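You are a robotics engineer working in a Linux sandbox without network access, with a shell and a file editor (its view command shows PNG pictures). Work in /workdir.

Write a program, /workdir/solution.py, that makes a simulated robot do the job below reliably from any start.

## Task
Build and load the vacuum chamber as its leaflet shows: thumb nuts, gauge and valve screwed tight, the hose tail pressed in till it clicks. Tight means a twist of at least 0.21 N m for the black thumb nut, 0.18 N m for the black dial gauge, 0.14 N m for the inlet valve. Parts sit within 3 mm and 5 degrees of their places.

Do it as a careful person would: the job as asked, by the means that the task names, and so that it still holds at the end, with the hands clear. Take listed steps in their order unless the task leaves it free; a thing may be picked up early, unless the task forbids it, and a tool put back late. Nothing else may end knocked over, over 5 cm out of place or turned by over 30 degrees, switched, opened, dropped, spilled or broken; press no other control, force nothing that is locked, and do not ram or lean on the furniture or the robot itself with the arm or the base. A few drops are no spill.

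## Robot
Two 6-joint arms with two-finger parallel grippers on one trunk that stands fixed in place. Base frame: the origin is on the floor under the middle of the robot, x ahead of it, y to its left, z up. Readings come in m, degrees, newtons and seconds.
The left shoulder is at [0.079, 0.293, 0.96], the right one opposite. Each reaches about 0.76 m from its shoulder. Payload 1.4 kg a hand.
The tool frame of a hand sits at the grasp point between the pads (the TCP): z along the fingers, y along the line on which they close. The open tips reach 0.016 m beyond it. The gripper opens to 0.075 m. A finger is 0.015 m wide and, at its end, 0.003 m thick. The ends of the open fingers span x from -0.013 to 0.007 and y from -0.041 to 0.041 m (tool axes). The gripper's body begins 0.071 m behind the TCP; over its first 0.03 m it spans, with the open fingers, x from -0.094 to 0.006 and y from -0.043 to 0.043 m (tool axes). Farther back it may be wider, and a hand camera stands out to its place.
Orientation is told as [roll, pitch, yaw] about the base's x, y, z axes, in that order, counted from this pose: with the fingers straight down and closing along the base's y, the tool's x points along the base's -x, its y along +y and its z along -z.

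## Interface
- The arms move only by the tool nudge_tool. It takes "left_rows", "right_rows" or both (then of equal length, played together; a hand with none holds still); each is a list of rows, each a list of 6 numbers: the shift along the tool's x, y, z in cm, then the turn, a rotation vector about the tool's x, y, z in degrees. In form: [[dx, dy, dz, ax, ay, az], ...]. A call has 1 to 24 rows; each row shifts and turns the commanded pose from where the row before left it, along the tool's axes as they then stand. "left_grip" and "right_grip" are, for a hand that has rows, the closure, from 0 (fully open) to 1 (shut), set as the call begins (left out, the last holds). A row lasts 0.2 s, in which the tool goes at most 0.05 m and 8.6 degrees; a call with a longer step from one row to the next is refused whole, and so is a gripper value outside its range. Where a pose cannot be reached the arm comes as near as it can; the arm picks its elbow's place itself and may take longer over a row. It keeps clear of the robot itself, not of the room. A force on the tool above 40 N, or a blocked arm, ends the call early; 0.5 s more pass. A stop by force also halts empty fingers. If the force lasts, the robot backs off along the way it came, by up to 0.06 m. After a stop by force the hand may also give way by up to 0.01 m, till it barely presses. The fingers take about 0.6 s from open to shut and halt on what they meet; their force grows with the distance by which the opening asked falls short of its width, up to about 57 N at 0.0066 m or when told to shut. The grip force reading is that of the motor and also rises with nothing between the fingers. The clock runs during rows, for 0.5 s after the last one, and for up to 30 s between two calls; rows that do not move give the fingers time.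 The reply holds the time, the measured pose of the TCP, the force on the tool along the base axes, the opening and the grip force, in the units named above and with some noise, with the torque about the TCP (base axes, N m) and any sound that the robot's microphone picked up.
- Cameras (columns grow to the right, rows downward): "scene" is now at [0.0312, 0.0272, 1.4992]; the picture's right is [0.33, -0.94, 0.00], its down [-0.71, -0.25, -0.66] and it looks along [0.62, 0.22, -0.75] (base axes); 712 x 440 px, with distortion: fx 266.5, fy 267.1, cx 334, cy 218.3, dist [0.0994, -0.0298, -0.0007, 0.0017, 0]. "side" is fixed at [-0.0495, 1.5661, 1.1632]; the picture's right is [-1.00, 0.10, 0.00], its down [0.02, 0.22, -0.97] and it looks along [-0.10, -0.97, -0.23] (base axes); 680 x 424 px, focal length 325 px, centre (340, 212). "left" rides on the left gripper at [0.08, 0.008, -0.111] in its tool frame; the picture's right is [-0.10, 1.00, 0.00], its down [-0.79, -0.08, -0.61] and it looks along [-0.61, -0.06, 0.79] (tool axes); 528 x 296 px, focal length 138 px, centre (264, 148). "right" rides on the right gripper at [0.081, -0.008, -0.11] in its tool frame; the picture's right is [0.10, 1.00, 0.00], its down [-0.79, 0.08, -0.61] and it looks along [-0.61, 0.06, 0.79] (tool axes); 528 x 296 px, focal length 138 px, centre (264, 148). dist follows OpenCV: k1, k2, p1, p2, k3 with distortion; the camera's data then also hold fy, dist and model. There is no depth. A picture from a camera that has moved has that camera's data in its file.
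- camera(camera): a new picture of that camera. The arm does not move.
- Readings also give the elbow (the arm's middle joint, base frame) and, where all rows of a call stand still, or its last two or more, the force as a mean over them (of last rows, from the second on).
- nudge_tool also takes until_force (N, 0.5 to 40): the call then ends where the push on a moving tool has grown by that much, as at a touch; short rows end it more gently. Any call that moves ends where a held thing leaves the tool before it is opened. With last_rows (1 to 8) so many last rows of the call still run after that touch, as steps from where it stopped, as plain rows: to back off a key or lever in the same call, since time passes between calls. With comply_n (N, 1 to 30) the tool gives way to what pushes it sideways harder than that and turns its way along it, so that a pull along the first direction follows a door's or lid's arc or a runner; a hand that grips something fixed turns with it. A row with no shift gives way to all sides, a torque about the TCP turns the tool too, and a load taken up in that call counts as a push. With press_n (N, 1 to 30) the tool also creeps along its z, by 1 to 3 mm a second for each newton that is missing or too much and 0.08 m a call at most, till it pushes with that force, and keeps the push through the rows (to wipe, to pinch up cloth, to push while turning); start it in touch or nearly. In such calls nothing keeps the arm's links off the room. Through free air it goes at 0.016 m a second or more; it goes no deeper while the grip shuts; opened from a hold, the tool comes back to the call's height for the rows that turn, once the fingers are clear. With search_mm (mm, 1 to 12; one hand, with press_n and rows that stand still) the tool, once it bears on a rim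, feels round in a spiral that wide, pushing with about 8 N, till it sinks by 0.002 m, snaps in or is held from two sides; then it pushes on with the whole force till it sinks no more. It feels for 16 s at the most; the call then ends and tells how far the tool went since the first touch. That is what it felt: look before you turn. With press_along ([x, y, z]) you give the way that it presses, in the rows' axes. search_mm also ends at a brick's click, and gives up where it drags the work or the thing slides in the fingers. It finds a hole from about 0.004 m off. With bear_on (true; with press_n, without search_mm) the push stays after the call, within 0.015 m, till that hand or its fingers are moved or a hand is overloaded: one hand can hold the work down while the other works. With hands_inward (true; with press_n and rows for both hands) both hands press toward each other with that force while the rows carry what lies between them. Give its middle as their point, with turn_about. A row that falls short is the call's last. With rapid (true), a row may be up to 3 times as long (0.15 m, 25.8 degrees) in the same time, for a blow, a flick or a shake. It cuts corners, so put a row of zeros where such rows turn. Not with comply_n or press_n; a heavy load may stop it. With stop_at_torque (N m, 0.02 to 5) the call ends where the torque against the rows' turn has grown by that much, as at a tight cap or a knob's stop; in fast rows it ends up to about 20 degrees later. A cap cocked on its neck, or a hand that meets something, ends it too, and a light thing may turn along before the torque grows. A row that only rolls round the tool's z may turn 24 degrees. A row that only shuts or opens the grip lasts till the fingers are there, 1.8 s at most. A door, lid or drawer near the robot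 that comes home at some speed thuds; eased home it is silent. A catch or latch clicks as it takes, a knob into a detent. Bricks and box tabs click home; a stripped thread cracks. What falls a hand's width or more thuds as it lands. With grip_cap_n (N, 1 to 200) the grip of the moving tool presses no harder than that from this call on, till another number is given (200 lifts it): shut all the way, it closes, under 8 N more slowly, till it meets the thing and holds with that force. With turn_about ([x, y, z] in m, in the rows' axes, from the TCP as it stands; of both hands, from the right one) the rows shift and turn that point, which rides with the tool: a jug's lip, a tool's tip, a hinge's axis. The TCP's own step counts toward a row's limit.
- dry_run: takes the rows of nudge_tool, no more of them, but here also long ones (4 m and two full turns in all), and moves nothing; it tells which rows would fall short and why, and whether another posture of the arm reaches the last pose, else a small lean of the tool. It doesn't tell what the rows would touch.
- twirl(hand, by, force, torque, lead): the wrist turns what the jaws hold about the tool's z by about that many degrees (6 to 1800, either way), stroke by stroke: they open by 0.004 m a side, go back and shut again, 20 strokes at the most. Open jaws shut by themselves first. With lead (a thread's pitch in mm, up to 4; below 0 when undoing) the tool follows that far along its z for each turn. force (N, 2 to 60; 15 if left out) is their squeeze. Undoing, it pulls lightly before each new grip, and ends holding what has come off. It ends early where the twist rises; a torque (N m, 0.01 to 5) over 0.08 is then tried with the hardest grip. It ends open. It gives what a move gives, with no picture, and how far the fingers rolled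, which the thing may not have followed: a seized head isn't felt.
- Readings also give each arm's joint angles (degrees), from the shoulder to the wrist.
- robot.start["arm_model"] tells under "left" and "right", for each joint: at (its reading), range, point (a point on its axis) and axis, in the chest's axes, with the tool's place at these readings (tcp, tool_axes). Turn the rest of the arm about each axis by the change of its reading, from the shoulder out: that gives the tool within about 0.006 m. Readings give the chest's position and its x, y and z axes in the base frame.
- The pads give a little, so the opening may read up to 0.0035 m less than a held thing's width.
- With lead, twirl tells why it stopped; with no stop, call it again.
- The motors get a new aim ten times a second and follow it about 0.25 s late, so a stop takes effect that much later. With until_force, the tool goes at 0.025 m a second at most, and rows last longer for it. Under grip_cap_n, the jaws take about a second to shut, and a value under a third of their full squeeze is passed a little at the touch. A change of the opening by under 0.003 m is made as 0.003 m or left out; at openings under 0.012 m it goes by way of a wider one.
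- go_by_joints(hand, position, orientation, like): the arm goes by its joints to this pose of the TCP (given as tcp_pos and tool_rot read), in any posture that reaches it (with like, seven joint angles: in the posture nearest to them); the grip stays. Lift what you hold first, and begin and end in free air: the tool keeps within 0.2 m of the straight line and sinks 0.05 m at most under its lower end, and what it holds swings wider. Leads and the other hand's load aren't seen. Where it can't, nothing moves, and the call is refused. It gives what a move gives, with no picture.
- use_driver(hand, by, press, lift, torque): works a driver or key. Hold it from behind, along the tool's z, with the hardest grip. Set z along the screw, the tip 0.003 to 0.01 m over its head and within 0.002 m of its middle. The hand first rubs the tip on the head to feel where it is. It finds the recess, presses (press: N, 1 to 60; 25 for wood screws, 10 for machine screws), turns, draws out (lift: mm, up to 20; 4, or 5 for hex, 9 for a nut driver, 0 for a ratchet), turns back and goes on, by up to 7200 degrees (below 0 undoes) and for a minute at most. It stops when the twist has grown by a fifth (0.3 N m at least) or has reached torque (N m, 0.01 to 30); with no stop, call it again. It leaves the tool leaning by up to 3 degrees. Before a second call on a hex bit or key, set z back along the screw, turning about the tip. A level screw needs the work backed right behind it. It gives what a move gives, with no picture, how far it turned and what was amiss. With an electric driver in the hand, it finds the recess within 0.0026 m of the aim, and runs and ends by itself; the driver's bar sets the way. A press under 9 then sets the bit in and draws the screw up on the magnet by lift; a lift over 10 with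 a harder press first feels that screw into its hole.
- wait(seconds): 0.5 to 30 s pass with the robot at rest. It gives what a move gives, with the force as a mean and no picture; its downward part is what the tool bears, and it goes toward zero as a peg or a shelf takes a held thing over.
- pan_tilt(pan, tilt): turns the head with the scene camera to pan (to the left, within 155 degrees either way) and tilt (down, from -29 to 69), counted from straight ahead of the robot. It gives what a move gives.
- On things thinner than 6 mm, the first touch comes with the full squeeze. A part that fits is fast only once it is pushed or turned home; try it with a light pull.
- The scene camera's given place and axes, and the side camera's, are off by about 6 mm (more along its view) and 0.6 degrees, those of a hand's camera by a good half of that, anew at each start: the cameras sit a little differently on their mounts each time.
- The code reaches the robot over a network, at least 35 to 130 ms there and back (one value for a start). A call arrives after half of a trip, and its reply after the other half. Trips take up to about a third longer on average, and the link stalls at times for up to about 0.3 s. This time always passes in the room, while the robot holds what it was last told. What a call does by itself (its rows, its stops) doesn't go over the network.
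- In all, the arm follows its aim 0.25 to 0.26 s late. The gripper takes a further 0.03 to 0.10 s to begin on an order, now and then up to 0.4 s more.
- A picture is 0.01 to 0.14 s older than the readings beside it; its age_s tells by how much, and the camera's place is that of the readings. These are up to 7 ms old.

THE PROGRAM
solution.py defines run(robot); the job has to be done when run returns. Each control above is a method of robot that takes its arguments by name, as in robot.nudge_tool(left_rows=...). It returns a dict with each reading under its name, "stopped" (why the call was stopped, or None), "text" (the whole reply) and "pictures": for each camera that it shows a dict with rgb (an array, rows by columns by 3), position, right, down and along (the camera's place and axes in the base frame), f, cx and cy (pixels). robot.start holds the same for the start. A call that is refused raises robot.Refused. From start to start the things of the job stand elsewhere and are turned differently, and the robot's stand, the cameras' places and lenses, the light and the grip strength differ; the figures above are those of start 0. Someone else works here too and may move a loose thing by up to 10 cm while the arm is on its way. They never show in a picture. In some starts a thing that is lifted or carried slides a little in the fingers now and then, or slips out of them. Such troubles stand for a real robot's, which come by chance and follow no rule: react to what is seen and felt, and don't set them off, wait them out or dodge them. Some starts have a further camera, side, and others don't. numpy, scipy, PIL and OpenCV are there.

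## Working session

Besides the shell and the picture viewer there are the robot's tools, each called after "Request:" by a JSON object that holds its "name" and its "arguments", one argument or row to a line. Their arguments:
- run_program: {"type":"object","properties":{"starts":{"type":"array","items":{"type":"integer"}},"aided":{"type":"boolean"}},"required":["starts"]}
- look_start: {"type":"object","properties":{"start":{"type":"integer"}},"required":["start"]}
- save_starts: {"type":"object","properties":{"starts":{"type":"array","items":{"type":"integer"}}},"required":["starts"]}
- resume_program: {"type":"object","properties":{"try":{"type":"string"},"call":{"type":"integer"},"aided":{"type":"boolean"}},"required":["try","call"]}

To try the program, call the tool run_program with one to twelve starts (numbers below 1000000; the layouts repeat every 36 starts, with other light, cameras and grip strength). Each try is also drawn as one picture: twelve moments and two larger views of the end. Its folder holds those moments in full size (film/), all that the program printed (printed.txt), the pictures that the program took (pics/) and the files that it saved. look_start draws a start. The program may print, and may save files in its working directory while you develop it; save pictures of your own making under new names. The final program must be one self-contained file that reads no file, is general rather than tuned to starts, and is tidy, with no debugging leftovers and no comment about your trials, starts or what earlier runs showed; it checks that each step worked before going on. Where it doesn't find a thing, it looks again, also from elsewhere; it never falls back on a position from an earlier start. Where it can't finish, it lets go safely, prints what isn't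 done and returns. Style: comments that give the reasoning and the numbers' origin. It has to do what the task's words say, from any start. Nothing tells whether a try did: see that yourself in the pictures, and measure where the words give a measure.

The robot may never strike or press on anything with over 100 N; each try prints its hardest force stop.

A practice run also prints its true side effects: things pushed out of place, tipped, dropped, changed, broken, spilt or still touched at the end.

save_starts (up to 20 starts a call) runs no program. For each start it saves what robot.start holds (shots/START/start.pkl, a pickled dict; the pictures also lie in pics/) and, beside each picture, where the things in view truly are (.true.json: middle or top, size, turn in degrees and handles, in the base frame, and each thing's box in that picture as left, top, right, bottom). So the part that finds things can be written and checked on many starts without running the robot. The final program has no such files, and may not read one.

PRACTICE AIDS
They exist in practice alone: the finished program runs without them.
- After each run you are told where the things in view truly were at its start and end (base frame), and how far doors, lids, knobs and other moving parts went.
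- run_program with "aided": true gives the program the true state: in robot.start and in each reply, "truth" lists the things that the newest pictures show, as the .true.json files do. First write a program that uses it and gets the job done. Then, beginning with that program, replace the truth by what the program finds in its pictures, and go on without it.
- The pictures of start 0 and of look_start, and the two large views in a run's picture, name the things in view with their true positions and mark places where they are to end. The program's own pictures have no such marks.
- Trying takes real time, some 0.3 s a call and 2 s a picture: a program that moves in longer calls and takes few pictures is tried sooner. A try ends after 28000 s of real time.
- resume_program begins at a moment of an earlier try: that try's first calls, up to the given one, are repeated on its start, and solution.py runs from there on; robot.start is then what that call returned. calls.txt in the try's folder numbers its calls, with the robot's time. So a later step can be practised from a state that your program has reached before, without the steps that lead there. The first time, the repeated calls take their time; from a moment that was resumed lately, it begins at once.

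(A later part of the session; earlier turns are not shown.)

```bash
cd /workdir; cat src/d_arm.py src/e_calibration.py
```

```text
# ---------------------------------------------------------------------------
# One arm: its true pose, and moves that allow for its soft, sticky joints.
# A joint is a spring with dry friction: it trails its aim by a fixed angle while
# it slides and stands still inside that band. So the rows are worked out in joint
# space, with the aim led by that angle, and end with the aim in the band's middle.
# ---------------------------------------------------------------------------

TRAIL = np.array([0.55, 1.45, 1.05, 1.25, 1.0, 0.8]) * DEG  # aim minus reading, sliding
DRAG = np.array([0.2, 0.2, 0.2, 1.0, 1.0, 1.0])  # viscous lag, in rows
STIFFNESS = np.array([80.0, 80, 80, 10, 10, 10])  # N m / rad
FLEX = np.array([0, 0, 0, 0.35, 0.6, 0.6]) * DEG  # bend past the encoder, per N m
WEIGHTS = {"tube": 2.1, "lid": 3.5, "sinker": 1.2, "gauge": 1.0, "valve": 0.8}  # N, felt at the wrist
FULL_OPENING = 75 * MM
ROW_SHIFT, ROW_TURN, CALL_ROWS = 0.049, 8.4 * DEG, 24  # just inside the limits of nudge_tool


class Link:
    """The robot's calls, keeping the newest readings and the sounds heard."""

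    def __init__(self, robot):
        self.robot, self.readings, self.sounds = robot, dict(robot.start), ""

    def call(self, name, **arguments):
        try:
            reply = getattr(self.robot, name)(**arguments)
        except self.robot.Refused as refusal:
            raise Failed(f"{name} was refused: {refusal}") from None
        self.readings.update(reply)
        self.sounds += str(reply.get("heard") or "")
        return reply

    def heard(self, *words):
        """Whether there was such a sound since this was last asked."""
        sounds, self.sounds = self.sounds, ""
        return any(word in sounds for word in words)


class Arm:
    def __init__(self, link, side):
        self.link, self.side, self.chain, self.as_read = link, side, Chain(side), Chain(side)
        self.offsets = np.zeros(6)  # true minus read joint angles; see Calibration
        self.aim, self.astray = self.read(), True  # the joint angles aimed at; whether that is only a guess
        self.mount = inverse(self.chain.tool(self.aim)) @ View(link.readings["pictures"][side]).T
        self.friction = np.column_stack([np.zeros(6), TRAIL])  # per joint: middle and half width of its band
        self.doubt = np.tile(np.diag([0.4 * DEG, 0.15 * DEG]) ** 2, (6, 1, 1))
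        self.kick = np.full((6, 2), 1.3) * TRAIL[:, None]  # pulse that just frees a joint, each way
        self.closure, self.held, self.grasp = 0.0, None, None
        self.corrections = {}  # by kind of anchor: the last one that its camera needed
        self.in_hand = self.as_taken = np.eye(4)  # the held part in the tool's axes: now, and when gripped

    def reading(self, name):
        return np.array(self.link.readings[f"{self.side}_{name}"])

    def read(self):
        """The angles are read to 0.1 degrees and the TCP to 0.1 mm; together they give about 0.03."""
        q = self.reading("joint angles")[JOINTS] * DEG
        T, J = self.as_read.tool(q), self.as_read.jacobian(q)
        axes = Rotation.from_euler("xyz", self.reading("tool_rot"), degrees=True).as_matrix() @ FINGERS_DOWN
        miss = np.r_[np.zeros(6), 4 * (self.reading("tcp_pos") - T[:3, 3]), turn_vector(axes @ T[:3, :3].T)]
        return q + np.linalg.lstsq(np.vstack([np.eye(6), 4 * J[:3], J[3:]]), miss, rcond=None)[0]

    def error(self, q):
        return self.offsets + FLEX * self.chain.wrist_load(q)

    @property
    def q(self):
        read = self.read()
        return read + self.error(read)

    @property
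    def tool(self):
        return self.chain.tool(self.q)

    @property
    def opening(self):
        return float(self.reading("opening"))

    @property
    def part(self):
        return self.tool @ self.in_hand

    @property
    def holds(self):
        return self.held is not None and self.opening > max(1 * MM, self.grasp.width - 5 * MM)

    @property
    def at_ease(self):
        return np.abs(self.aim - self.neutral(self.read())).max() < 0.8 * DEG

    def room(self, q):
        """The least angle between true joint angles and the ends of their ranges; -1 if unreachable."""
        read = q - self.offsets
        room = np.minimum(read - LOWEST, HIGHEST - read)
        room[..., 2] -= 20 * DEG  # the elbow is straight at 14 degrees, and of no use near there
        return np.nan_to_num(room.min(-1), nan=-1.0)

    def send(self, aims, **options):
        """Play joint aims as rows, split where a step is too long."""
        aims = np.clip(np.vstack([self.aim, aims]), LOWEST + 0.2 * DEG, HIGHEST - 0.2 * DEG)
        aims[0], aims[:, 2] = self.aim, np.maximum(aims[:, 2], 17 * DEG)
        while True:
            poses = self.chain.tool(aims)
            steps = inverse(poses[:-1]) @ poses[1:]
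            counts = np.maximum(norm(steps[:, :3, 3]) / ROW_SHIFT, norm(turn_vector(steps)) / ROW_TURN)
            counts = np.ceil(counts / (3 if options.get("rapid") else 1))
            if counts.max() <= 1:
                break
            aims = np.vstack([aims[0]] + [np.linspace(a, b, max(int(n), 1) + 1)[1:]
                                          for a, b, n in zip(aims, aims[1:], counts)])
        rows = np.column_stack([steps[:, :3, 3] * 100, turn_vector(steps) / DEG]).tolist()
        for first in range(0, len(rows), CALL_ROWS):
            reply = self.link.call("nudge_tool", **{f"{self.side}_rows": rows[first:first + CALL_ROWS],
                                                    f"{self.side}_grip": self.closure}, **options)
            if reply["stopped"] or "out of reach" in reply["text"]:
                self.aim, self.astray = self.read(), True
                raise Failed(f"the {self.side} arm was stopped: {reply['stopped'] or 'out of reach'}")
        self.aim = aims[-1]

    def realign(self):
        """After a stop the robot aims at where the arm then stood, which is not read. An absolute move sets it anew."""
        if self.astray:
            self.aim, self.astray = self.read(), False
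            self.link.call("go_by_joints", hand=self.side, position=self.reading("tcp_pos").tolist(),
                           orientation=self.reading("tool_rot").tolist(), like=self.reading("joint angles").tolist())

    def bearing(self, q):
        """How far the joints give under the weight of what the hand holds."""
        if not self.held:
            return np.zeros(6)
        middle = apply(self.in_hand, self.held.corners.mean(0))
        return self.chain.jacobian(q, middle)[2] * WEIGHTS.get(self.held.kind, 0) / STIFFNESS

    def neutral(self, read):
        """The aim that lies in the middle of the joints' bands at these readings."""
        return read + self.friction[:, 0] + self.bearing(read)

    def follow(self, path, push=None, at=(0, 0, 0), hold=2, wait=False, learn=True, **options):
        """Run along true joint angles, one a row.

        `push` is a wrench (tool on work, at a point of the tool) to build up on the way and keep,
        or several, spread evenly over the rows. With `wait`, the fingers get to their opening first.
        """
        start = self.read()
        path = np.vstack([start, path - self.error(np.asarray(path))])
        still = np.abs(path - start).max(0) < 0.1 * DEG
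        path[:, still] = start[still]
        steps = np.diff(path, axis=0)
        speed = np.vstack([0 * start, (steps[:-1] + steps[1:]) / 2, 0 * start])
        way = np.zeros_like(path)
        for k in range(len(steps)):
            moving = np.clip(steps[k] / (0.03 * DEG), -1, 1)
            way[k + 1] = np.where(np.abs(moving) < 1, np.clip(way[k] + moving, -1, 1), moving)
        way[0] = way[1]
        aims = np.array([self.neutral(q) for q in path]) + self.friction[:, 1] * way + DRAG * speed
        aims = np.vstack([aims] + [aims[-1]] * hold)
        if push is not None:
            knots = np.array(push if np.ndim(push) == 2 else (np.zeros(6), push))
            rows = np.linspace(0, len(knots) - 1, len(aims))
            wrenches = np.column_stack([np.interp(rows, range(len(knots)), part) for part in knots.T])
            reads = [*path, *[path[-1]] * hold]
            aims = aims + [w @ self.chain.jacobian(q, at) / STIFFNESS for q, w in zip(reads, wrenches)]
        else:
            aims = np.vstack([aims, self.neutral(path[-1])])
        if wait:  # a first row that stands still lasts that long; the robot takes it only from an arm at ease
            aims = np.vstack([[self.aim] if self.at_ease else [self.neutral(start)] * 3, aims])
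        self.send(aims, **options)
        if push is not None or self.astray or not learn:
            return
        end = self.read()
        slid = (np.sum(steps[-4:] * way[-1], 0) > 0.2 * DEG) & (np.abs(end - start) > 0.15 * DEG)
        self.learn(path[-1] - end, way[-1], slid & (np.abs(way[-1]) == 1))

    def learn(self, short, way, slid):
        """Kalman update of each joint's band from how far it fell short; the band drifts with posture."""
        self.doubt[:, 0, 0] += (0.1 * DEG) ** 2
        for j in np.flatnonzero(slid):
            h = np.array([1, way[j]])
            gain = self.doubt[j] @ h / (h @ self.doubt[j] @ h + (0.15 * DEG) ** 2)
            self.friction[j] += gain * np.clip(short[j], -DEG, DEG)
            self.doubt[j] -= np.outer(gain, h @ self.doubt[j])
        self.friction[:, 0] = np.clip(self.friction[:, 0], -DEG, DEG)  # more than that is a touch, not friction

    def timed(self, path, pace):
        """Rows along a joint path with a soft start and stop; `pace` is metres per row."""
        poses = self.chain.tool(path)
        steps = inverse(poses[:-1]) @ poses[1:]
        length = np.r_[0, np.cumsum(np.maximum(norm(steps[:, :3, 3]), 0.3 * norm(turn_vector(steps))) + 1e-9)]
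        count = int(length[-1] / pace) + 2
        speed = np.minimum(np.minimum(np.arange(count) + 1, count - np.arange(count)), 3.0)
        at = np.cumsum(speed) / speed.sum() * length[-1]
        return np.column_stack([np.interp(at, length, joint) for joint in path.T])

    def line(self, goal, start=None, count=12):
        """Joint angles along the straight way of the tool to a pose."""
        start = self.tool if start is None else start
        share = np.linspace(0, 1, count)[:, None]
        poses = np.tile(np.eye(4), (count, 1, 1))
        poses[:, :3, 3] = start[:3, 3] + share * (goal[:3, 3] - start[:3, 3])
        poses[:, :3, :3] = start[:3, :3] @ Rotation.from_rotvec(share * turn_vector(inverse(start) @ goal)).as_matrix()
        return self.chain.solve(poses)

    def move(self, goal, pace=0.008, **options):
        path = self.line(goal)
        if np.isnan(path).any() or self.room(path[-1]) < -0.5 * DEG:
            raise Failed(f"out of the {self.side} arm's reach")
        self.follow(self.timed(path, pace), **options)

    def rise(self, by):
        """Straight up, as far as the arm reaches. Far out the shoulder sticks hardest, so the height is checked."""
        goal = shifted(self.tool, by * EZ)
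        for extra in (0, 2 * MM, 6 * MM):
            path = self.line(shifted(goal, extra * EZ))
            path = path[np.cumprod(self.room(path) > min(0, self.room(path[0]) - DEG)) > 0]
            if len(path) > 1 and goal[2, 3] - self.tool[2, 3] > min(5 * MM, by / 3):
                self.follow(self.timed(path, max(0.008, by / 12)))

    def rest(self, rows=1):
        """Put the aim in the middle of the bands where the arm stands: it then presses on nothing."""
        self.send([self.neutral(self.read())] * rows)

    def bear(self, read, point, force):
        """Aim past the posture `read`, so that a point of the tool presses with this force."""
        aim = self.neutral(read) + force @ self.chain.jacobian(read, point)[:3] / STIFFNESS
        self.send(np.vstack([np.linspace(self.aim, aim, 5)[1:], aim, aim]))

    def set_opening(self, opening):
        """The fingers go there as the next move begins."""
        self.closure = float(np.clip(1 - opening / FULL_OPENING, 0, 1))

    def grip(self, opening, **options):
        self.set_opening(opening)
        self.send([self.aim] * 2, **options)

    def swung(self, q, point, height):
        """Joint angles with a point of the tool brought to a height by the shoulder alone."""
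        q = q.copy()
        for _ in range(3):
            q[1] += (height - apply(self.chain.tool(q), point)[2]) / self.chain.jacobian(q, point)[2, 1]
        return q

    def dip(self, point, height):
        """Send a point of the tool toward a height by the shoulder alone: the other joints stay stuck, so the way
        is known. It presses with about 0.4 N for each millimetre it is kept from. Returns the angle still missing."""
        start = self.q
        end = self.swung(start, point, height)
        self.follow(self.timed(np.linspace(start, end, 5), 0.005), learn=False)
        return end[1] - self.q[1]

    def swing_to(self, point, height):
        """The same through free air, till it is there. A short way takes a little more, to free the joint."""
        way = np.sign(height - apply(self.tool, point)[2])
        for extra in np.array([0, 0.7, 2, 4.5]) * MM:
            left = (height - apply(self.tool, point)[2]) * way
            if left < (1.1 if way < 0 else 2) * MM:
                return
            short = self.dip(point, height + way * extra)
            note("      sank", left * way * 1000, short / DEG, self.friction[1] / DEG)  #dev
            if way < 0 and left > 4 * MM and not extra:  # this tells the shoulder's friction here and now
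                self.friction[1, 0] = np.clip(self.friction[1, 0] + 0.8 * np.clip(short, -0.5 * DEG, 0.5 * DEG), -DEG, DEG)

    def landing(self, frame, goal):
        """Where a dip to the height of `goal` would bring a frame of the tool."""
        return self.chain.tool(self.swung(self.q, frame[:3, 3], goal[2, 3])) @ frame

    def landing_miss(self, frame, goal):
        """Shift (x, y) and yaw from there to the goal."""
        landed = self.landing(frame, goal)
        return np.r_[goal[:2, 3] - landed[:2, 3], turn_vector(goal @ inverse(landed))[2]]

    def jog(self, frame, miss, lever, least):
        """One small step of a frame of the tool by `miss`; yaw counts as much as it moves a point at `lever`.

        The big joints jump by millimetres when they break free. The wrist's joints, given
        one-row pulses, step by about 0.45 of what the pulse has over their breakaway.
        """
        before, size = self.read(), 3 if lever else 2
        J = self.chain.jacobian(self.q, frame[:3, 3])[[0, 1, 5]] * [[1], [1], [lever]]
        joints = max(([3, 4, 5][:size], [3, 0, 5][:size], [2, 4, 5][:size]),
                     key=lambda some: abs(np.linalg.det(J[:size, some])) * (4 if some[:2] == [3, 4] else 1))
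        want, pulse = np.zeros(6), np.zeros(6)
        want[joints] = np.linalg.solve(J[:size, joints], (miss * [1, 1, lever])[:size])
        joints = [j for j in joints if norm(J[:, j] * want[j]) > least]
        for j in joints:
            pulse[j] = np.sign(want[j]) * (self.kick[j, int(want[j] > 0)] + 2.0 * min(abs(want[j]), DEG))
        middle, after = self.neutral(before), np.clip(want, -0.5 * DEG, 0.5 * DEG)
        self.send([middle + pulse, middle + after])
        moved = self.read() - before
        for j in joints:
            short = min(abs(want[j]), DEG) - moved[j] * np.sign(want[j])
            stuck = abs(moved[j]) < 0.06 * DEG
            self.kick[j, int(want[j] > 0)] += np.clip(0.8 * short + 0.1 * DEG * stuck, -0.4 * DEG, 0.4 * DEG)
        self.kick = np.clip(self.kick, 0.3 * TRAIL[:, None], 2.5 * TRAIL[:, None])

    def trim(self, frame, goal, within, lever=0.0, tries=6):
        """Bring the landing miss under `within`."""
        for _ in range(tries):
            miss = self.landing_miss(frame, goal)
            if norm(miss * [1, 1, lever]) < within:
                return
            self.jog(frame, miss, lever, within / 2)

    def hover(self, frame, goal, height, aside=1.0):
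        """The tool's pose from which sinking by `height` brings a frame of the tool to `goal`.

        That way is slanted; it is cut short where it would begin more than `aside` off the upright.
        """
        q = self.chain.solve(goal @ inverse(frame))
        if self.room(q) < -0.5 * DEG:
            raise Failed(f"out of the {self.side} arm's reach")
        way = self.chain.jacobian(q, frame[:3, 3])[:3, 1]
        height = min(height, aside * abs(way[2]) / (norm(way[:2]) + 1e-6))
        return self.chain.tool(self.swung(q, frame[:3, 3], goal[2, 3] + height))

    def look(self):
        view = View(self.link.call("camera", camera=self.side)["pictures"][self.side])
        view.arm, view.read, view.opening = self, self.read(), self.opening
        self.locate(view)
        for hull in hand_hulls(view.opening):
            view.cover(apply(inverse(self.mount), hull))
        return view

    def locate(self, view):
        view.tool = self.chain.tool(view.read + self.error(view.read))
        view.T = view.tool @ self.mount


# The finger in the tool's axes (mm), measured with both hands' cameras: at each z the
# x of its back edge and its thickness. Its front face is at x = 6, its pad is flat.
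FINGER = np.array([(14.5, -9.8, 1.9), (8, -15.8, 3.1), (0, -21.6, 4.6), (-10, -28.1, 6.2),
                   (-25, -37.2, 12.4), (-45, -50.9, 20.8), (-71, -94, 24)])
FINGER_FRONT, FINGER_END = 6.0, 15.4
PAD_THICKNESS = 0.9  # the fingers look that much farther out than the opening reads
DARK = (-1, 0, 0)


def finger_outline(opening):
    wires, pad = [], opening / MM / 2 + PAD_THICKNESS
    for side in (1, -1):
        if pad > 10:
            wires.append(Wire([(x, side * pad, z) for z, x, _ in FINGER[:6]], (0, side, 0), DARK))
        wires.append(Wire([(FINGER_FRONT, side * (pad + t), z) for z, _, t in FINGER[:6]], (0, -side, 0), DARK))
        wires.append(Wire([(FINGER_FRONT, side * (pad + y), FINGER_END) for y in (0.3, 1.5)], -EZ, DARK))
    return wires


def hand_hulls(opening):
    """Convex pieces of the hand that stand in its own camera's picture."""
    pad = opening / MM / 2 + PAD_THICKNESS
    hulls = [list(itertools.product((-94, 8), (-46, 46), (-71, -100))),
             list(itertools.product((-80, 20), (-36, 36), (-85, -135)))]
    for side, first in itertools.product((1, -1), range(len(FINGER) - 1)):
        hulls.append([(x, side * (pad + y), z + (z > 10)) for z, back, thick in FINGER[first:first + 2]
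                      for x, y in ((back, 0), (FINGER_FRONT, 0), (FINGER_FRONT, thick))])
    return [np.array(hull, float) * MM for hull in hulls]


def hand_solids(opening, sign):
    """The hand as it hides things from other cameras, in the tool's axes."""
    sideways, pad = pose(turn(-90 * DEG * EX)), opening / MM / 2 + PAD_THICKNESS
    solids = [box((-95, 9), (-45, 45), (-100, -70)), Round(33, (-220, -100), at=(-44, 0)),
              box((68, 106), (8 * sign - 22, 8 * sign + 22), (-138, -100)), box((0, 70), (-10, 18), (-128, -112))]
    for (z0, back0, _), (z1, back1, thick) in ((FINGER[0], FINGER[3]), (FINGER[3], FINGER[5]), (FINGER[5], FINGER[6])):
        corners = [(back0 - 1, -z0 - 1.5), (FINGER_FRONT + 1, -z0 - 1.5), (FINGER_FRONT + 1, -z1), (back1 - 1, -z1)]
        solids += [Prism(corners, y, frame=sideways) for y in ((pad, pad + thick), (-pad - thick, -pad))]
    return solids


# ---------------------------------------------------------------------------
# Calibration. The hands lie degrees off their readings because each joint's zero is
# off; that, and how each camera sits, is found from features that several pictures share.
# ---------------------------------------------------------------------------

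def features(view):
    """SIFT on the picture as it would look straight down, and square to the leaflets."""
    grey, sift = cv2.cvtColor(view.rgb, cv2.COLOR_RGB2GRAY), cv2.SIFT_create(1200, contrastThreshold=0.02)
    focal = max(260.0, 1.3 * view.f)
    places, marks = [np.zeros((0, 2))], [np.zeros((0, 128), np.float32)]
    for ahead in (-EZ, unit(np.array([0.84, 0, -0.53]))):
        H = (np.array([[focal, 0, 450], [0, focal, 450], [0, 0, 1]])
             @ np.array([-EY, np.cross(ahead, -EY), ahead]) @ view.T[:3, :3] @ np.linalg.inv(view.K))
        image = cv2.warpPerspective(grey, H, (900, 900), flags=cv2.INTER_CUBIC)
        mask = cv2.erode(cv2.warpPerspective(view.free * 255, H, (900, 900)), np.ones((13, 13)))
        keys, found = sift.detectAndCompute(image, mask)
        if keys:
            # OpenCV's SIFT gives places a quarter of a pixel too far.
            back = np.column_stack([np.array([k.pt for k in keys]) - 0.25, np.ones(len(keys))]) @ np.linalg.inv(H).T
            ahead_of_lens = back[:, 2] > 0
            places.append((back[:, :2] / back[:, 2:])[ahead_of_lens])
            marks.append(np.sqrt(found / found.sum(1, keepdims=True))[ahead_of_lens])
    return np.vstack(places), np.vstack(marks)


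def shared_features(views):
    found, pairs = [features(view) for view in views], []
    for (i, (a, marks_a)), (j, (b, marks_b)) in itertools.combinations(enumerate(found), 2):
        if len(a) and len(b) and norm(views[i].T[:3, 3] - views[j].T[:3, 3]) > 0.03:
            alike = marks_a @ marks_b.T
            partner = alike.argmax(1)
            mutual = (alike.argmax(0)[partner] == np.arange(len(a))) & (alike.max(1) > 0.93)
            pairs.append((i, j, a[mutual], b[partner[mutual]]))
    return pairs


def ray_gaps(a, b, pixels_a, pixels_b, limit):
    """Angles by which matched rays miss each other, and their slopes by both cameras' poses."""
    ray_a, ray_b, baseline = a.rays(pixels_a), b.rays(pixels_b), b.T[:3, 3] - a.T[:3, 3]
    cos = np.sum(ray_a * ray_b, 1)
    far_a = (ray_a @ baseline - cos * (ray_b @ baseline)) / (1 - cos ** 2 + 1e-9)
    far_b = (cos * (ray_a @ baseline) - ray_b @ baseline) / (1 - cos ** 2 + 1e-9)
    to_a = (ray_a * far_a[:, None] + ray_b * far_b[:, None] + baseline) / 2
    to_b = to_a - baseline
    scale = 1 / np.hypot(far_a, far_b)
    gap = unit(np.cross(ray_a, ray_b)) @ baseline * scale
    height = a.T[2, 3] + to_a[:, 2]
    good = ((np.abs(gap) < limit) & (np.minimum(far_a, far_b) > 0.06) & (np.maximum(far_a, far_b) < 1.3)
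            & (cos < np.cos(5 * DEG)) & (height > 0.68) & (height < 1.15))
    n = unit(np.cross(to_a, to_b))
    slopes = np.hstack([-n, -np.cross(to_a, n), n, np.cross(to_b, n)]) * scale[:, None]
    return gap[good], slopes[good]


def finger_sighting(arm, views):
    """The fingertips tell where the camera sits on the hand, which no feature in the room does."""
    own, wires = [copy.copy(view) for view in views if view.arm is arm], finger_outline(FULL_OPENING)
    for view in own:
        view.T = arm.mount
    shift, _ = max((Outline(view, wires, np.eye(4), masked=False).best_shift(9) for view in own),
                   key=lambda found: found[1])
    return Fit(own, wires, np.eye(4), (4, 4, 4, 0.4, 0.4, 0.4), reaches=(5, 5, 4, 3, 2, 1.5, 1.5),
               start=pose(at=arm.mount[:3, :2] @ shift * 0.12 / own[0].f), masked=False)


SHARED = 36  # unknowns that hold for all pictures


class Calibration:
    """Sets the arms' offsets and mounts, and the poses of the views, by least squares.

    The unknowns are, per arm, 6 offsets, 6 mount errors and the shift of its root; 6 for the scene camera;
    for each picture the little that these leave over (play in the gears); and the poses of parts.
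    """

    def __init__(self, arms, views):
        self.arms, self.views, self.things = arms, views, []
        self.mounts, self.given = [arm.mount for arm in arms], [view.T for view in views]
        self.sightings, self.pairs = [finger_sighting(arm, views) for arm in arms], shared_features(views)
        mount = np.repeat([3 * MM, 0.35 * DEG], 3)
        joints, root = np.array([0.5, 0.5, 0.4, 2.5, 1.5, 2.5]) * DEG, np.array([1.5, 2.5, 4]) * MM
        self.spread = np.concatenate([joints, mount, root] * 2 + [2 * mount]
                                     + [np.repeat([0.5 * MM, 0.12 * DEG], 3)] * len(views))
        self.x = np.zeros(len(self.spread))
        for limit in np.repeat([0.1, 0.04, 0.015, 0.007, 0.004], 3):
            matches = self.improve(limit)
        if any(sum(n for n, view in zip(matches, views) if view.arm is arm) < 300 for arm in arms):
            raise Failed("too few shared features to calibrate the arms")

    def level(self, things, heights):
        """Go on with parts that are known to stand level at these heights."""
        self.things = things
        for thing, height in zip(things, heights):
            level = flat(*thing.T[:2, 3], height, yaw_of(thing.T))
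            self.given.append(level)
            self.x = np.r_[self.x, thing.T[:3, 3] - level[:3, 3], turn_vector(thing.T @ inverse(level))]
            self.spread = np.r_[self.spread, np.array([50, 50, 0.7]) * MM, np.array([0.1, 0.1, 10]) * DEG]
        for reach in (2, 2, 1.5, 1.5):
            self.improve(0.004, reach)

    def place(self, x):
        for k, arm in enumerate(self.arms):
            arm.offsets, mount, root = np.split(x[15 * k:15 * k + 15], (6, 12))
            arm.mount = nudged(mount) @ self.mounts[k]
            # The fingertips are only millimetres off: the root's place makes up for the wrist's pitch.
            arm.chain.root = arm.as_read.root + root + 0.29 * arm.offsets[3] * EX
        self.head_error = nudged(x[30:SHARED])
        for k, item in enumerate(self.views + self.things):
            if k >= len(self.views):
                item.T = self.given[k]
            elif item.arm:
                item.arm.locate(item)
            else:
                item.T = self.given[k] @ self.head_error
            rest = x[SHARED + 6 * k:SHARED + 6 * k + 6]
            item.T = pose(turn(rest[3:]) @ item.T[:3, :3], item.T[:3, 3] + rest[:3])
        return np.array([item.T for item in self.views + self.things])

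    def equations(self, limit, reach):
        """For pairs of poses: their numbers, the misses, and the misses' slopes and weights."""
        for i, j, pixels_a, pixels_b in self.pairs:
            gap, slopes = ray_gaps(self.views[i], self.views[j], pixels_a, pixels_b, limit)
            if len(gap) >= 6:
                yield i, j, gap, slopes, 1 / (1 + (4 * gap / limit) ** 2) ** 2 / max(limit / 2, 0.004) ** 2
        for (i, view), (k, thing) in itertools.product(enumerate(self.views), enumerate(self.things)):
            if view.usable(view.project(thing.T[:3, 3])):
                outline = Outline(view, thing.solids, thing.T, [(t.solids, t.T) for t in self.things if t is not thing])
                if len(outline.at) > 20:
                    offset, clarity = outline.measure(reach)
                    shift, spin = (part @ thing.T[:3, :3].T for part in np.hsplit(outline.jacobian(), 2))
                    slopes = np.hstack([shift, spin + np.cross(thing.T[:3, 3] - view.T[:3, 3], shift), -shift, -spin])
                    weights = outline.weights * clarity / (1 + (offset / (0.4 * reach)) ** 2) ** 2
                    yield i, len(self.views) + k, offset, slopes, weights / 1.5 ** 2

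    def improve(self, limit, reach=None):
        count = len(self.x) - SHARED
        moved, poses = [self.place(self.x + 1e-6 * e) for e in np.eye(len(self.x))[:SHARED]], self.place(self.x)
        by_unknown = np.hstack([np.array([np.hstack([m[:, :3, 3] - poses[:, :3, 3], turn_vector(
            m[:, :3, :3] @ poses[:, :3, :3].transpose(0, 2, 1))]).ravel() / 1e-6 for m in moved]).T, np.eye(count)])
        H, g, matches = np.zeros((count, count)), np.zeros(count), np.zeros(len(poses))
        for i, j, miss, slopes, weights in self.equations(limit, reach):
            both = np.r_[6 * i:6 * i + 6, 6 * j:6 * j + 6]
            H[np.ix_(both, both)] += slopes.T @ (slopes * weights[:, None])
            g[both] -= slopes.T @ (weights * miss)
            matches[[i, j]] += len(miss)
        H, g = by_unknown.T @ H @ by_unknown + np.diag(self.spread ** -2), by_unknown.T @ g - self.x / self.spread ** 2
        for k, fit in enumerate(self.sightings):
            # Less weight than the fit claims: its pictures all show the same edges.
            own, seen, weight = slice(15 * k + 6, 15 * k + 12), inverse(fit.T), fit.information / 3
            H[own, own] += weight
            g[own] += weight @ (np.r_[seen[:3, 3], turn_vector(seen)] - self.x[own])
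        self.x = self.x + np.linalg.solve(H, g)
        self.place(self.x)
        return matches
```

```bash
cd /workdir; cat src/f_parts.py src/g_finding.py src/h_planning.py
```

```text
# ---------------------------------------------------------------------------
# The parts. Sizes (mm) were measured from close-up pictures. A part's origin is the
# middle of the face it stands on; the base's label and the gauge's dial face its -y.
# ---------------------------------------------------------------------------

TABLE = 0.74
LIGHT, BLUE, RED = (0.87, -0.35, 0.35), (-0.4, -0.5, 0.8), (-0.3, 0.95, 0)
STEEL_ON_BLUE, STEEL_ON_WOOD, BRASS = (0.94, 0.2, -0.3), (0, -0.7, 0.7), (0, 0.5, -0.85)
HAZE = (-0.3, -3, 1.5)  # the tube's tint is faint, so it counts threefold
FLOOR, ROD_TOP, VALVE_TOP = 12.8, 160, 43.7
RODS = [(0, 74), (-56.7, -47.6), (56.7, -47.6)]
POCKETS = (-24, 0, 24)
PORTS = {"gauge": (-32, 0), "valve": (32, 0)}


def mark(radius, z, **more):
    """A circle drawn on a face: the mouth of a hole."""
    return Round(radius, (z - 0.1, z), edges="t", clear=True, **more)


def base_solids():
    solids = [Round(88, (0, FLOOR), tone=BLUE),
              Round(46.25, (FLOOR, 26.3), hole=43.65, edges="tT", tone=STEEL_ON_BLUE),
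              box((-30.2, 30.2), (-76, -70.1), (FLOOR, 12.9), edges="t", tone=STEEL_ON_BLUE)]
    for side in (1, -1):
        solids.append(box((-30, 30), (-1.6, 1.6), (FLOOR, 20.7), at=(0, 17.75 * side), edges="t", tone=STEEL_ON_BLUE))
        solids.append(box((-1.7, 1.7), (-8, 8), (FLOOR, 20.7), at=(40.3 * side, 0), edges="t", tone=STEEL_ON_BLUE))
    for at in RODS:
        solids += [hexagon(7.6, (FLOOR, 18.4), at=at, edges="t", tone=STEEL_ON_BLUE),
                   Round(3.9, (18.4, 132), at=at, edges="s"), Round(3.9, (132, ROD_TOP), at=at, edges="ts")]
    return solids


def lid_solids():
    a = np.arange(72) * 5 * DEG
    circle = np.column_stack([np.cos(a), np.sin(a)])
    rim = np.vstack([63 * circle] + [14.1 * circle[::3] + at for at in RODS])
    solids = [Prism(rim[ConvexHull(rim).vertices], (0, 6), edges="t", tone=STEEL_ON_WOOD)]
    solids += [mark(4.6, 6, at=at, tone=DARK) for at in RODS]
    for at in PORTS.values():
        solids += [Round(18.3, (6, 6.5), at=at, edges="t", tone=BRASS), hexagon(15, (6.5, 16), at=at, edges=""),
                   mark(7, 14.7, at=at, tone=DARK)]
    return solids


def cradle_walls():
    return ([box((-37.5, 37.5), (-2, 2), (0, 20), at=(0, 13 * side)) for side in (1, -1)]
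            + [box((-1.2, 1.2), (-15, 15), (0, 20), at=(x, 0)) for x in (-36.3, -12, 12, 36.3)]
            + [box((-37.5, 37.5), (-15, 15), (0, 4))])


def gauge_solids():
    dial = pose(turn(90 * DEG * EX), (0, 0, 42 * MM))
    return [Round(26, (-11, 11), frame=dial), box((-6.7, 6.7), (-6.7, 6.7), (3, 17), edges="s"),
            Round(9.8, (0, 3), edges="bs"), Round(6.4, (-12, 0), edges="bs")]


def valve_solids():
    return [hexagon(11.5, (0, 8), edges="bs"), Round(11, (8, 30), edges="s"), Round(9.5, (30, VALVE_TOP), edges="ts"),
            mark(5, VALVE_TOP, tone=DARK), box((-16.5, 16.5), (-20, -15.2), (13, 23), tone=RED),
            Round(6.4, (-12, 0), edges="bs")]


TRAY_TOP = 18
PEGS = [(56 * k, 0) for k in range(-2, 3)]
TRAY_PLACES = [("washer", (*at, 26)) for at in PEGS[:3]] + [("ring", (*at, 26)) for at in PEGS[3:]] + [
    ("gauge", (-106, 66, TRAY_TOP)), ("valve", (-48, 66, TRAY_TOP)), ("tail", (-3.7, 66, TRAY_TOP))] + [
    ("blank", (38 + 45 * k, 66, 5)) for k in range(3)]

# kind: (solids as the cameras see them, how many times it repeats in a full turn; 0 for round)
SHAPES = {
    "base": (base_solids(), 1),
    "black gasket": ([Round(59.8, (0, 4), hole=48.5, edges="tbTB", tone=DARK)], 0),
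    "cradle": ([box((-37.5, 37.5), (-15, 15), (0, 20), tone=LIGHT)] + [
        box((-10.2, 10.2), (-10.5, 10.5), (19.9, 20), at=(x, 0), edges="t", tone=DARK, clear=True) for x in POCKETS], 2),
    "blank": ([box((-10, 10), (-10, 10), (0, 80))], 4),
    "sinker": ([box((-38.8, 38.8), (-14.8, 14.8), (0, 12), edges="ts"), Round(6.5, (12, 24), edges="ts")], 2),
    "tube": ([Glass(54, (0, 110), hole=48.8, edges="s", tone=HAZE, clear=True)], 0),
    "red gasket": ([Round(59.8, (0, 10), hole=46.8, edges="tbT", tone=RED)], 0),
    "lid": (lid_solids(), 1),
    "washer": ([Round(11, (0, 2), edges=""), mark(11, 2.1), mark(4.45, 2.1)], 0),
    "nut": ([Round(14.8, (5.9, 15.4), tone=DARK), Round(9, (0, 5.9), edges=""), mark(4, 15.4, tone=DARK),
             mark(8.6, -0.05, tone=BRASS), mark(4, -0.05, tone=DARK)], 0),
    "ring": ([Round(10, (0, 3), hole=6.8, edges="tbT", tone=BLUE)], 0),
    "gauge": (gauge_solids(), 1),
    "valve": (valve_solids(), 1),
    "tail": ([Round(7, (0, 9)), Round(4, (9, 33), edges="ts"), Round(4.4, (-12, 0), edges="bs")], 0),
    "rod": ([Round(3.9, (-12, 0), edges="s"), mark(3.9, 0.05)], 0),  # its free end
    "port": ([Round(13, (-9.5, -1.3), edges=""), mark(7, -1.25, tone=DARK)], 0),  # its top
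    "tray": ([box((-141.6, 147.8), (-26, 94), (0, TRAY_TOP), edges="tb")], 1),
}
BODIES = {  # where what a finger meets differs from what a camera sees
    "cradle": cradle_walls(),
    "tube": SHAPES["tube"][0],
    "lid": [solid for solid in SHAPES["lid"][0] if not solid.clear] + [Round(20, (-12, 0))],
    "battens": [Round(70, (0, 8))],  # under the black gasket; a fingertip may rest on them
    "clutter": [box((190, 600), (-60, 130), (0, 45)), box((170, 600), (130, 400), (0, 100))],  # right of the tray
    "tray": SHAPES["tray"][0] + [Round(5.5, (TRAY_TOP, 26), at=at) for at in PEGS],
}
PLAINNESS = {"tube": 0.5, "lid": 0.65, "valve": 0.65, "gauge": 0.65}  # how well its edges show, where not fully
# Other ways to lie after a fall, the easiest to right first: (tilt about y, turn about its own axis), in degrees.
RESTS = {"blank": [(90, 0)], "tube": [(90, 0)], "nut": [(90, 0), (180, 0)],
         "cradle": [(90, 0), (90, 90), (180, 0)], "sinker": [(90, 0), (90, 90), (124, 90), (180, 0)],
         "valve": [(60, 90), (90, -15), (90, -90), (90, -165), (116, 90), (180, 0)],
         "gauge": [(68, 0), (68, 180), (90, 90), (90, -90)], "tail": [(90, 0), (97, 0)]}
REVERSIBLE = ("blank", "washer", "ring", "black gasket", "tube")
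STEMMED = ("valve", "gauge", "tail")  # these hardly stand on the table


class Thing:
    """A part or an obstacle, at the pose T."""

    def __init__(self, kind, T, body=None):
        self.kind, self.T = kind, T
        self.solids, self.symmetry = SHAPES.get(kind, ([], 1))
        self.body = body or BODIES.get(kind) or [s for s in self.solids if not s.clear]
        self.corners = np.vstack([apply(s.frame, np.column_stack([ring, np.full(len(ring), z)]))
                                  for s in self.body for ring in [s.footprint()]
                                  for z in np.linspace(s.low, s.high, int((s.high - s.low) / 0.03) + 2)])
        self.bounds, self.plainness = (self.corners.min(0), self.corners.max(0)), PLAINNESS.get(kind, 1)
        self.middle, self.size = np.mean(self.bounds, 0), np.ptp(self.bounds, axis=0)
        self.fitted = self.on_tray = False  # built into the chamber; still in its place on the tray
        self.slack = self.twist = 0.0  # of a screw: its way down to its seat; the last twist read on it

    def distance(self, points, far):
        """Distance of points from the thing; any over `far` may be given as too small, but not under it."""
        p = apply(inverse(self.T), points)
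        distance = norm(np.maximum(np.maximum(self.bounds[0] - p, p - self.bounds[1]), 0))
        near = distance < far
        if near.any():
            distance[near] = np.min([s.distance(p[near]) for s in self.body], 0)
        return distance

    def shadow_distance(self, points):
        """Distance of points from the thing as seen from above; negative inside its outline."""
        hull = ConvexHull(apply(self.T, self.corners)[:, :2]).equations
        return (points[..., :2] @ hull[:, :2].T + hull[:, 2]).max(-1)

    def alike(self, T, any_turn=False):
        """The poses that look the same as T, or all its turns about its own axis."""
        step = 2 * np.pi / self.symmetry if self.symmetry and not any_turn else 10 * DEG
        return [T @ flat(yaw=yaw) for yaw in np.arange(0, 2 * np.pi - 1e-6, step)]

    def rests(self):
        """The rotations in which it can lie, upright first."""
        return [turn(tilt * DEG * EY) @ turn(spin * DEG * EZ) for tilt, spin in [(0, 0)] + RESTS.get(self.kind, [])]

    def laid_out(self, rest, place, step=30 * DEG, every=False):
        """Its poses on a level place, in a rest turned `every` way, or each way that looks different."""
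        repeats = 1 if every or abs(rest[2, 2]) < 0.99 else self.symmetry or 360
        T = pose(rest, -np.r_[(rest @ self.middle)[:2], (self.corners @ rest[2]).min()])
        return [flat(*place, yaw) @ T for yaw in np.arange(0, 2 * np.pi / repeats - 1e-6, step)]

    def right_way_up(self, T):
        flip = pose(turn(np.pi * EX), 2 * self.middle[2] * EZ)
        return T @ flip if self.kind in REVERSIBLE and T[2, 2] < -0.1 else T


def tray_parts(tray):
    parts = [Thing(kind, tray.T @ pose(at=np.array(at) * MM)) for kind, at in TRAY_PLACES]
    for part in parts:
        part.on_tray = True
    return parts


# ---------------------------------------------------------------------------
# Finding parts: colours tell roughly where one lies, its edges then tell exactly.
# Every camera is balanced so that the table's wood has one colour. The others are given
# against that, as logarithms: brightness, red over green, blue over the other two.
# ---------------------------------------------------------------------------

WOOD = np.array([135.0, 120.0, 82.0])
COLOURS = {  # mean and spread, measured on the parts
    "wood": ((-0.04, 0, 0), (0.18, 0.045, 0.06)),
    "pale": ((0.36, 0.03, -0.08), (0.12, 0.05, 0.08)),
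    "haze": ((0.03, -0.11, 0.15), (0.18, 0.045, 0.06)),
    "grey": ((0.08, -0.17, 0.29), (0.22, 0.06, 0.08)),
    "white": ((0.6, -0.11, 0.3), (0.18, 0.06, 0.08)),
    "black": ((-1.0, -0.1, 0.27), (0.3, 0.12, 0.18)),
    "blue": ((-0.27, -0.41, 0.84), (0.3, 0.16, 0.22)),
    "red": ((-0.3, 0.65, -0.39), (0.25, 0.22, 0.22)),
    "brass": ((-0.15, 0, -0.35), (0.35, 0.08, 0.18)),
}


def around(radius, z, at=(0, 0), count=12):
    a = 2 * np.pi * np.arange(count) / count
    return np.column_stack([at[0] + radius * np.cos(a), at[1] + radius * np.sin(a), 0 * a + z])


def grid(xs, ys, z):
    return np.stack(np.meshgrid(xs, ys, z), -1).reshape(-1, 3).astype(float)


def beside(colours, x, y, z):
    """One group of points for each side of a rectangle."""
    return ([(colours, grid((-0.6 * x, 0, 0.6 * x), (side * y,), z)) for side in (1, -1)]
            + [(colours, grid((-x, x), (-0.3 * y, 0, 0.3 * y), z))])


# kind: (height of its foot over the table, [(colours, points in mm)]); a "-" before colours means "not".
# The first group is the same whichever way the part is turned.
PAINT = {
    "base": (0, [("blue", np.vstack([around(80, 12, count=18), around(62, 12)])), ("-blue", around(99, 6, count=18))]),
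    "tray": (0, [("pale", around(20, 18)), ("pale", grid(np.arange(-130, 140, 33), (-18, 22), 18)),
                 ("-pale", np.vstack([grid(np.arange(-120, 140, 40), (-42,), 0), grid((-156, 162), (-10, 20), 9)])),
                 ("-wood pale", np.vstack([around(7, 27, at, 6) for at in PEGS]))]),
    "lid": (12, [("grey", around(5, 6, count=4)),
                 ("grey", np.vstack([grid((-12, 0, 12), (30, 45), 6), grid((-40, -20, 0, 20, 40), (-33, -46), 6)])),
                 ("-grey white", np.vstack([around(12, 16, at, 6) for at in PORTS.values()])),
                 ("-grey", np.array([(0, -74, 6), (-62, 45, 6), (62, 45, 6), (-76, 0, 6), (76, 0, 6)])),
                 ("grey", np.array([(0.85 * x, 0.85 * y, 6) for x, y in RODS]))]),
    "red gasket": (0, [("red", around(54, 8, count=20)), ("-red", np.vstack([around(36, 5), around(72, 5)]))]),
    "black gasket": (12, [("black", around(54, 3, count=20)), ("-black", around(38, 3)), ("-black", around(70, 3))]),
    "cradle": (0, [("white grey", around(10, 20)), ("white grey", grid((-32, -16, 16, 32), (-11, 0, 11), 20)),
                   ("-white", grid(POCKETS, (0,), 20)), *beside("white", 36, 13, 20)[::2],
                   *beside("-white grey", 52, 30, 10)]),
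    "sinker": (0, [("grey", around(11, 12)), ("grey", grid((-32, -18, 18, 32), (-9, 0, 9), 12)),
                   *beside("-grey white", 49, 26, 6)]),
    "tube": (0, [("haze grey", np.vstack([around(42, z) for z in (10, 55, 100)])),
                 ("-haze grey", around(130, 55)), ("-haze grey", grid((0,), (-66, 66), (30, 55, 80)))]),
    "nut": (0, [("black", around(9, 13, count=8)), ("-black", around(26, 7)), ("wood haze", around(26, 7))]),
}


def wood_gains(views, table):
    """Gains that give the table its standard colour; most of these points show bare wood."""
    seen = [sample(view.rgb, pixels)[view.usable(pixels)] for view in views for pixels in [view.project(table)]]
    return WOOD / np.maximum(np.median(np.vstack(seen), 0), 10)


def colour_shares(view):
    """For each colour a picture of how surely a pixel has it."""
    r, g, b = np.log((cv2.GaussianBlur(view.balanced, (0, 0), 0.6) + 3) / (WOOD + 3)).transpose(2, 0, 1)
    colour = np.dstack([(r + g + b) / 3, r - g, b - (r + g) / 2])
    odds = {name: np.exp(-0.5 * np.sum(((colour - mean) / spread) ** 2, -1))
            for name, (mean, spread) in COLOURS.items()}
    total = sum(odds.values()) + 0.003
    return {name: odd / total for name, odd in odds.items()}


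def paint_score(view, paint, places, yaw):
    """How well the colours round each place suit the part: 0 to 1."""
    score = np.ones(len(places))
    for colours, points in paint:
        live = np.flatnonzero(score > 0.15)
        pixels = view.project(places[live, None] + apply(flat(yaw=yaw), points * MM))
        usable = view.usable(pixels)
        u, v = np.moveaxis(np.round(pixels).astype(int) * usable[..., None], -1, 0)
        share = sum(view.shares[name][v, u] for name in colours.lstrip("-").split())
        share = 1 - share if colours[0] == "-" else share
        score[live] *= np.sum(share * usable, 1) / np.maximum(usable.sum(1), 0.6 * len(points))
    return score * (score > 0.15)


def candidates(view, kind, low, high, known, count):
    """The likeliest poses of a part on the table between two corners, best first, with their scores."""
    foot, paint = PAINT[kind]
    view.shares = view.shares or colour_shares(view)
    size, symmetry = max(norm(points[:, :2]).max() for _, points in paint) * MM, SHAPES[kind][1]
    step = np.clip(size / 15, 3 * MM, 6 * MM)
    places = grid(np.arange(low[0], high[0], step), np.arange(low[1], high[1], step), TABLE + foot * MM)
    places = places[paint_score(view, paint[:1], places, 0) > 0.3]
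    for thing in known:
        places = places[thing.shadow_distance(places) > 8 * MM]
    yaws = np.arange(0, 2 * np.pi / symmetry, 1.5 * step / size) if symmetry and kind != "base" else [0.0]
    scores = np.array([paint_score(view, paint, places, yaw) for yaw in yaws])
    best, found = scores.max(0), []
    while len(found) < count and best.any():
        k = best.argmax()
        found.append((flat(*places[k], yaws[scores[:, k].argmax()]), best[k]))
        best = np.where(norm(places - places[k]) < max(0.025, 0.3 * size), 0, best)
    return found


def search(views, kind, low, high, known, count=1):
    """Fits of up to `count` parts of a kind, sought by colour in the first view and checked in all."""
    solids, found = SHAPES[kind][0], []
    others = [(thing.solids, thing.T) for thing in known]
    for T, score in candidates(views[0], kind, low, high, known, count + 2):
        if len(found) >= count and score < 0.6 * found[count - 1][0]:
            break
        if kind == "base":  # its colour is the same all round; the rods and rails tell its turn
            T = max((Fit(views[:1], solids, T @ flat(yaw=yaw * DEG), (5, 5, 0.5, 0.1, 0.1, 5), reaches=(3, 2))
                     for yaw in range(0, 360, 10)), key=lambda fit: fit.match).T
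        fit = Fit(views[:1], solids, T, (8, 8, 0.5, 0.1, 0.1, 6), others, reaches=(4, 3, 2, 1.5))
        if len(views) > 1:
            fit = Fit(nearest_views(views, T), solids, T, (8, 8, 5, 1, 1, 6), others,
                      reaches=(6, 4, 3, 2, 1.5, 1.5), start=fit.T)
        found = sorted(found + [(score * min(fit.match / 0.5, 1), fit)], key=lambda f: -f[0])
    return [fit for merit, fit in found[:count] if merit > 0.15]


def nearest_views(views, T, count=6):
    """The first view, and the nearest others that show a place."""
    showing = [view for view in views[1:] if view.usable(view.project(T[:3, 3] + 0.01 * EZ))]
    return views[:1] + sorted(showing, key=lambda view: norm(view.T[:3, 3] - T[:3, 3]))[:count]


def table_edges(view):
    """The x of the table's front edge and the y of its left end: where the wood's colour ends."""
    view.shares = view.shares or colour_shares(view)
    xs, ys = np.arange(0.1, 0.6, 4 * MM), np.arange(-0.3, 0.9, 4 * MM)
    pixels = view.project(grid(xs, ys, TABLE)).reshape(len(ys), len(xs), 2)
    wood = (sample(view.shares["wood"] + view.shares["pale"], pixels) > 0.7) & view.usable(pixels)
    front = np.argmax(wood[ys < 0.35].mean(0) > 0.55)
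    return xs[front], ys[np.flatnonzero(wood[:, front + 2:].mean(1) > 0.5)[-1]]


# ---------------------------------------------------------------------------
# Keeping clear. An arm is a cloud of balls (x, y, z, radius); the robot itself keeps
# clear only of its own body.
# ---------------------------------------------------------------------------

def finger_balls():
    """One finger with its pad at y = 0: a wedge, narrow at the tip. Rows: z, back edge's x, thickness."""
    balls = []
    for z, back, thick in ((14, -6, 3), (10.5, -9.5, 3.4), (6, -13.5, 4), (0, -19, 4.8), (-8, -26, 6), (-17, -34, 9),
                           (-28, -45, 14), (-42, -60, 20), (-57, -94, 26)):
        r = thick / 2
        count = int((FINGER_FRONT - back - thick) / max(1.7 * r, 4)) + 2
        balls += [(x, r, z, r) for x in np.linspace(back + r, FINGER_FRONT - r, count)]
    return np.array(balls)


FINGER_BALLS = finger_balls()


def hand_balls(sign, opening):
    fingers = FINGER_BALLS + [0, opening / MM / 2, 0, 0]
    plate = [(x, y, -80, 14) for x in np.linspace(-82, -6, 5) for y in (-31, -10.5, 10.5, 31)]
    motor = [(-44, 0, z, 31) for z in (-110, -135, -160, -185)] + [(-82, 0, -102, 14)]
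    camera = [(x, sign * x / 10, -120, 7) for x in range(-10, 75, 10)] + [(87, 8.5 * sign, -119, 17)]
    return np.vstack([fingers, fingers * [1, -1, 1, 1], plate, motor, camera]) * MM


def arm_balls(arm, q, opening):
    """Middles (..., n, 3) and radii for joint angles q: the links, the hand, then what it holds."""
    T, points, axes = arm.chain.frames(q)
    hand = hand_balls(arm.chain.sign, opening)
    if arm.held:
        hand = np.vstack([hand, np.insert(apply(arm.in_hand, arm.held.corners), 3, 0, axis=1)])
    shoulder, elbow, knuckle, wrist = (points[..., k, :] for k in (1, 2, 3, 4))
    out = arm.chain.sign * axes[..., 4, :]
    links = [wrist + 0.06 * out, knuckle + 0.04 * out] + [
        a + share * (b - a) for a, b in ((knuckle, elbow), (elbow, shoulder)) for share in (0, 0.2, 0.4, 0.6)]
    middles = np.concatenate([np.stack(links, -2),
                              hand[:, :3] @ np.swapaxes(T[..., :3, :3], -1, -2) + T[..., None, :3, 3]], -2)
    return middles, np.r_[np.full(len(links), 0.045), hand[:, 3]]


LINK_BALLS = 10
TRUNK = [box((-100, 172), (-440, 440), (770, 880)), Round(50, (865, 1600))]  # with the margin that the robot keeps


class Space:
    """What one arm has to keep clear of: the table, the trunk, the things, and the other arm in some postures."""

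    def __init__(self, arm, things, other=None, postures=None):
        self.arm, self.things, self.other = arm, list(things) + [Thing("trunk", np.eye(4), TRUNK)], None
        if other:
            middles, radii = arm_balls(other, np.array([other.q] if postures is None else postures), other.opening)
            kept = (radii > 4 * MM) | (np.arange(len(radii)) % 4 == 0)
            self.other = middles[:, kept].reshape(-1, 3), np.tile(radii[kept], len(middles))

    def gaps(self, q, opening, far=0.03):
        """Each ball's gap to the nearest obstacle, up to `far`."""
        middles, radii = arm_balls(self.arm, q, opening)
        points, radii = middles.reshape(-1, 3), np.broadcast_to(radii, middles.shape[:-1]).ravel()
        gap = np.minimum(points[:, 2] - TABLE - radii, far)
        for thing in self.things:
            reach = apply(thing.T, thing.corners)
            near = np.all((points > reach.min(0) - (far + radii)[:, None])
                          & (points < reach.max(0) + (far + radii)[:, None]), 1)
            if near.any():
                gap[near] = np.minimum(gap[near], thing.distance(points[near], far + radii[near]) - radii[near])
        if self.other:
            near = (((radii > 4 * MM) | (np.arange(len(radii)) % middles.shape[-2] % 4 == 0))
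                    & np.all((points > self.other[0].min(0) - 0.15) & (points < self.other[0].max(0) + 0.15), 1))
            # The robot's own guard bends a move that brings the arms within a few centimetres.
            between = (cdist(points[near], self.other[0]) - self.other[1]).min(1) - radii[near] - 0.025
            gap[near] = np.minimum(gap[near], between)
        return gap.reshape(middles.shape[:-1])

    def clearance(self, q, opening):
        return self.gaps(q, opening).min(-1)

    def crowding(self, q, opening):
        """0 with room all round; grows as the links, the fingertips or the rest of the hand come near things."""
        hand = hand_balls(self.arm.chain.sign, opening)
        back = np.r_[np.full(LINK_BALLS, 0.3), norm(hand[:, [0, 2]] - [0, 0.015])]
        gaps = self.gaps(q, opening)[..., :len(back)]
        share = np.clip(gaps / np.minimum(2 * MM + 0.11 * back, 0.025), 0.01, 1)
        return sum(1 / share[..., (back >= low) & (back < high)].min(-1) - 1
                   for low, high in ((0, 0.02), (0.02, 0.06), (0.06, 0.29), (0.29, 1)))

    def leg(self, a, b):
        count = int(np.abs((b - a) * [0.6, 0.6, 0.5, 0.3, 0.2, 0.15]).sum() / 0.015) + 2
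        return np.linspace(a, b, count)

    def route(self, start, goal, opening, margin, least_x):
        """Joint angles from start to goal with `margin` all round; near its ends, with what these have."""
        ends = self.chain_points(np.array([start, goal]))
        at_ends = self.gaps(np.array([start, goal]), opening) - 1.5 * MM

        def clear(a, b):
            path = self.leg(a, b)
            points = self.chain_points(path)
            gone = norm(points[:, None] - ends).max(-1)
            wanted = np.minimum((at_ends + 0.15 * gone[..., None]).min(1), margin)
            return points[:, 0, 0].min() > min(least_x, *ends[:, 0, 0]) - 0.02 and np.all(self.gaps(path, opening) >= wanted)

        def taut(corners):
            for _ in range(24):  # cut corners, so that a load is carried no higher than it has to be
                k, (back, on) = random.integers(1, len(corners) - 1), random.uniform(0.15, 1, 2)
                cut = [corners[k] + share * (corners[k + way] - corners[k]) for way, share in ((-1, back), (1, on))]
                if clear(*cut):
                    corners[k:k + 1] = cut
            return np.vstack([self.leg(a, b) for a, b in zip(corners, corners[1:])])

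        if clear(start, goal):
            return self.leg(start, goal)
        random = np.random.default_rng(0)
        trees = [[start]], [[goal]]
        for attempt in range(240):
            tree, other = trees[attempt % 2], trees[1 - attempt % 2]
            branch = tree[0] if attempt < 40 else tree[random.integers(len(tree))]
            via = self.higher(branch[-1], other[0][0], random)
            if via is not None and clear(branch[-1], via):
                tree.append(branch + [via])
                for far_branch in sorted(other, key=lambda b: len(b) + norm(b[-1] - via))[:4]:
                    if clear(via, far_branch[-1]):
                        return taut((tree[-1] + far_branch[::-1])[::1 - 2 * (attempt % 2)])
        return None

    def chain_points(self, q):
        T = self.arm.chain.tool(q)
        return np.stack([T[..., :3, 3], T[..., :3, :3] @ np.array([0.087, 0, -0.119]) + T[..., :3, 3]], -2)

    def higher(self, q, toward, random):
        """A random posture above q; the hand tips outward where it has to, to get that high."""
        chain = self.arm.chain
        if random.random() < 0.4:
            q = q + random.uniform(0, 0.6) * (toward - q) + random.normal(0, 8 * DEG, 6)
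        T = chain.tool(q)
        out = unit((T[:3, 3] - chain.root) * [1, 1, 0])
        by = random.uniform(0.03, 0.2) * (EZ + np.r_[random.normal(0, 0.25, 2), 0] * (random.random() < 0.5))
        by -= random.uniform(0, 0.12) * out * (random.random() < 0.3)
        for tip in np.arange(0, 50, 10) * DEG:
            via = chain.solve(pose(turn(tip * np.cross(out, EZ)) @ T[:3, :3], T[:3, 3] + by))
            if self.arm.room(via) > 2 * DEG:
                return via
        return None
```

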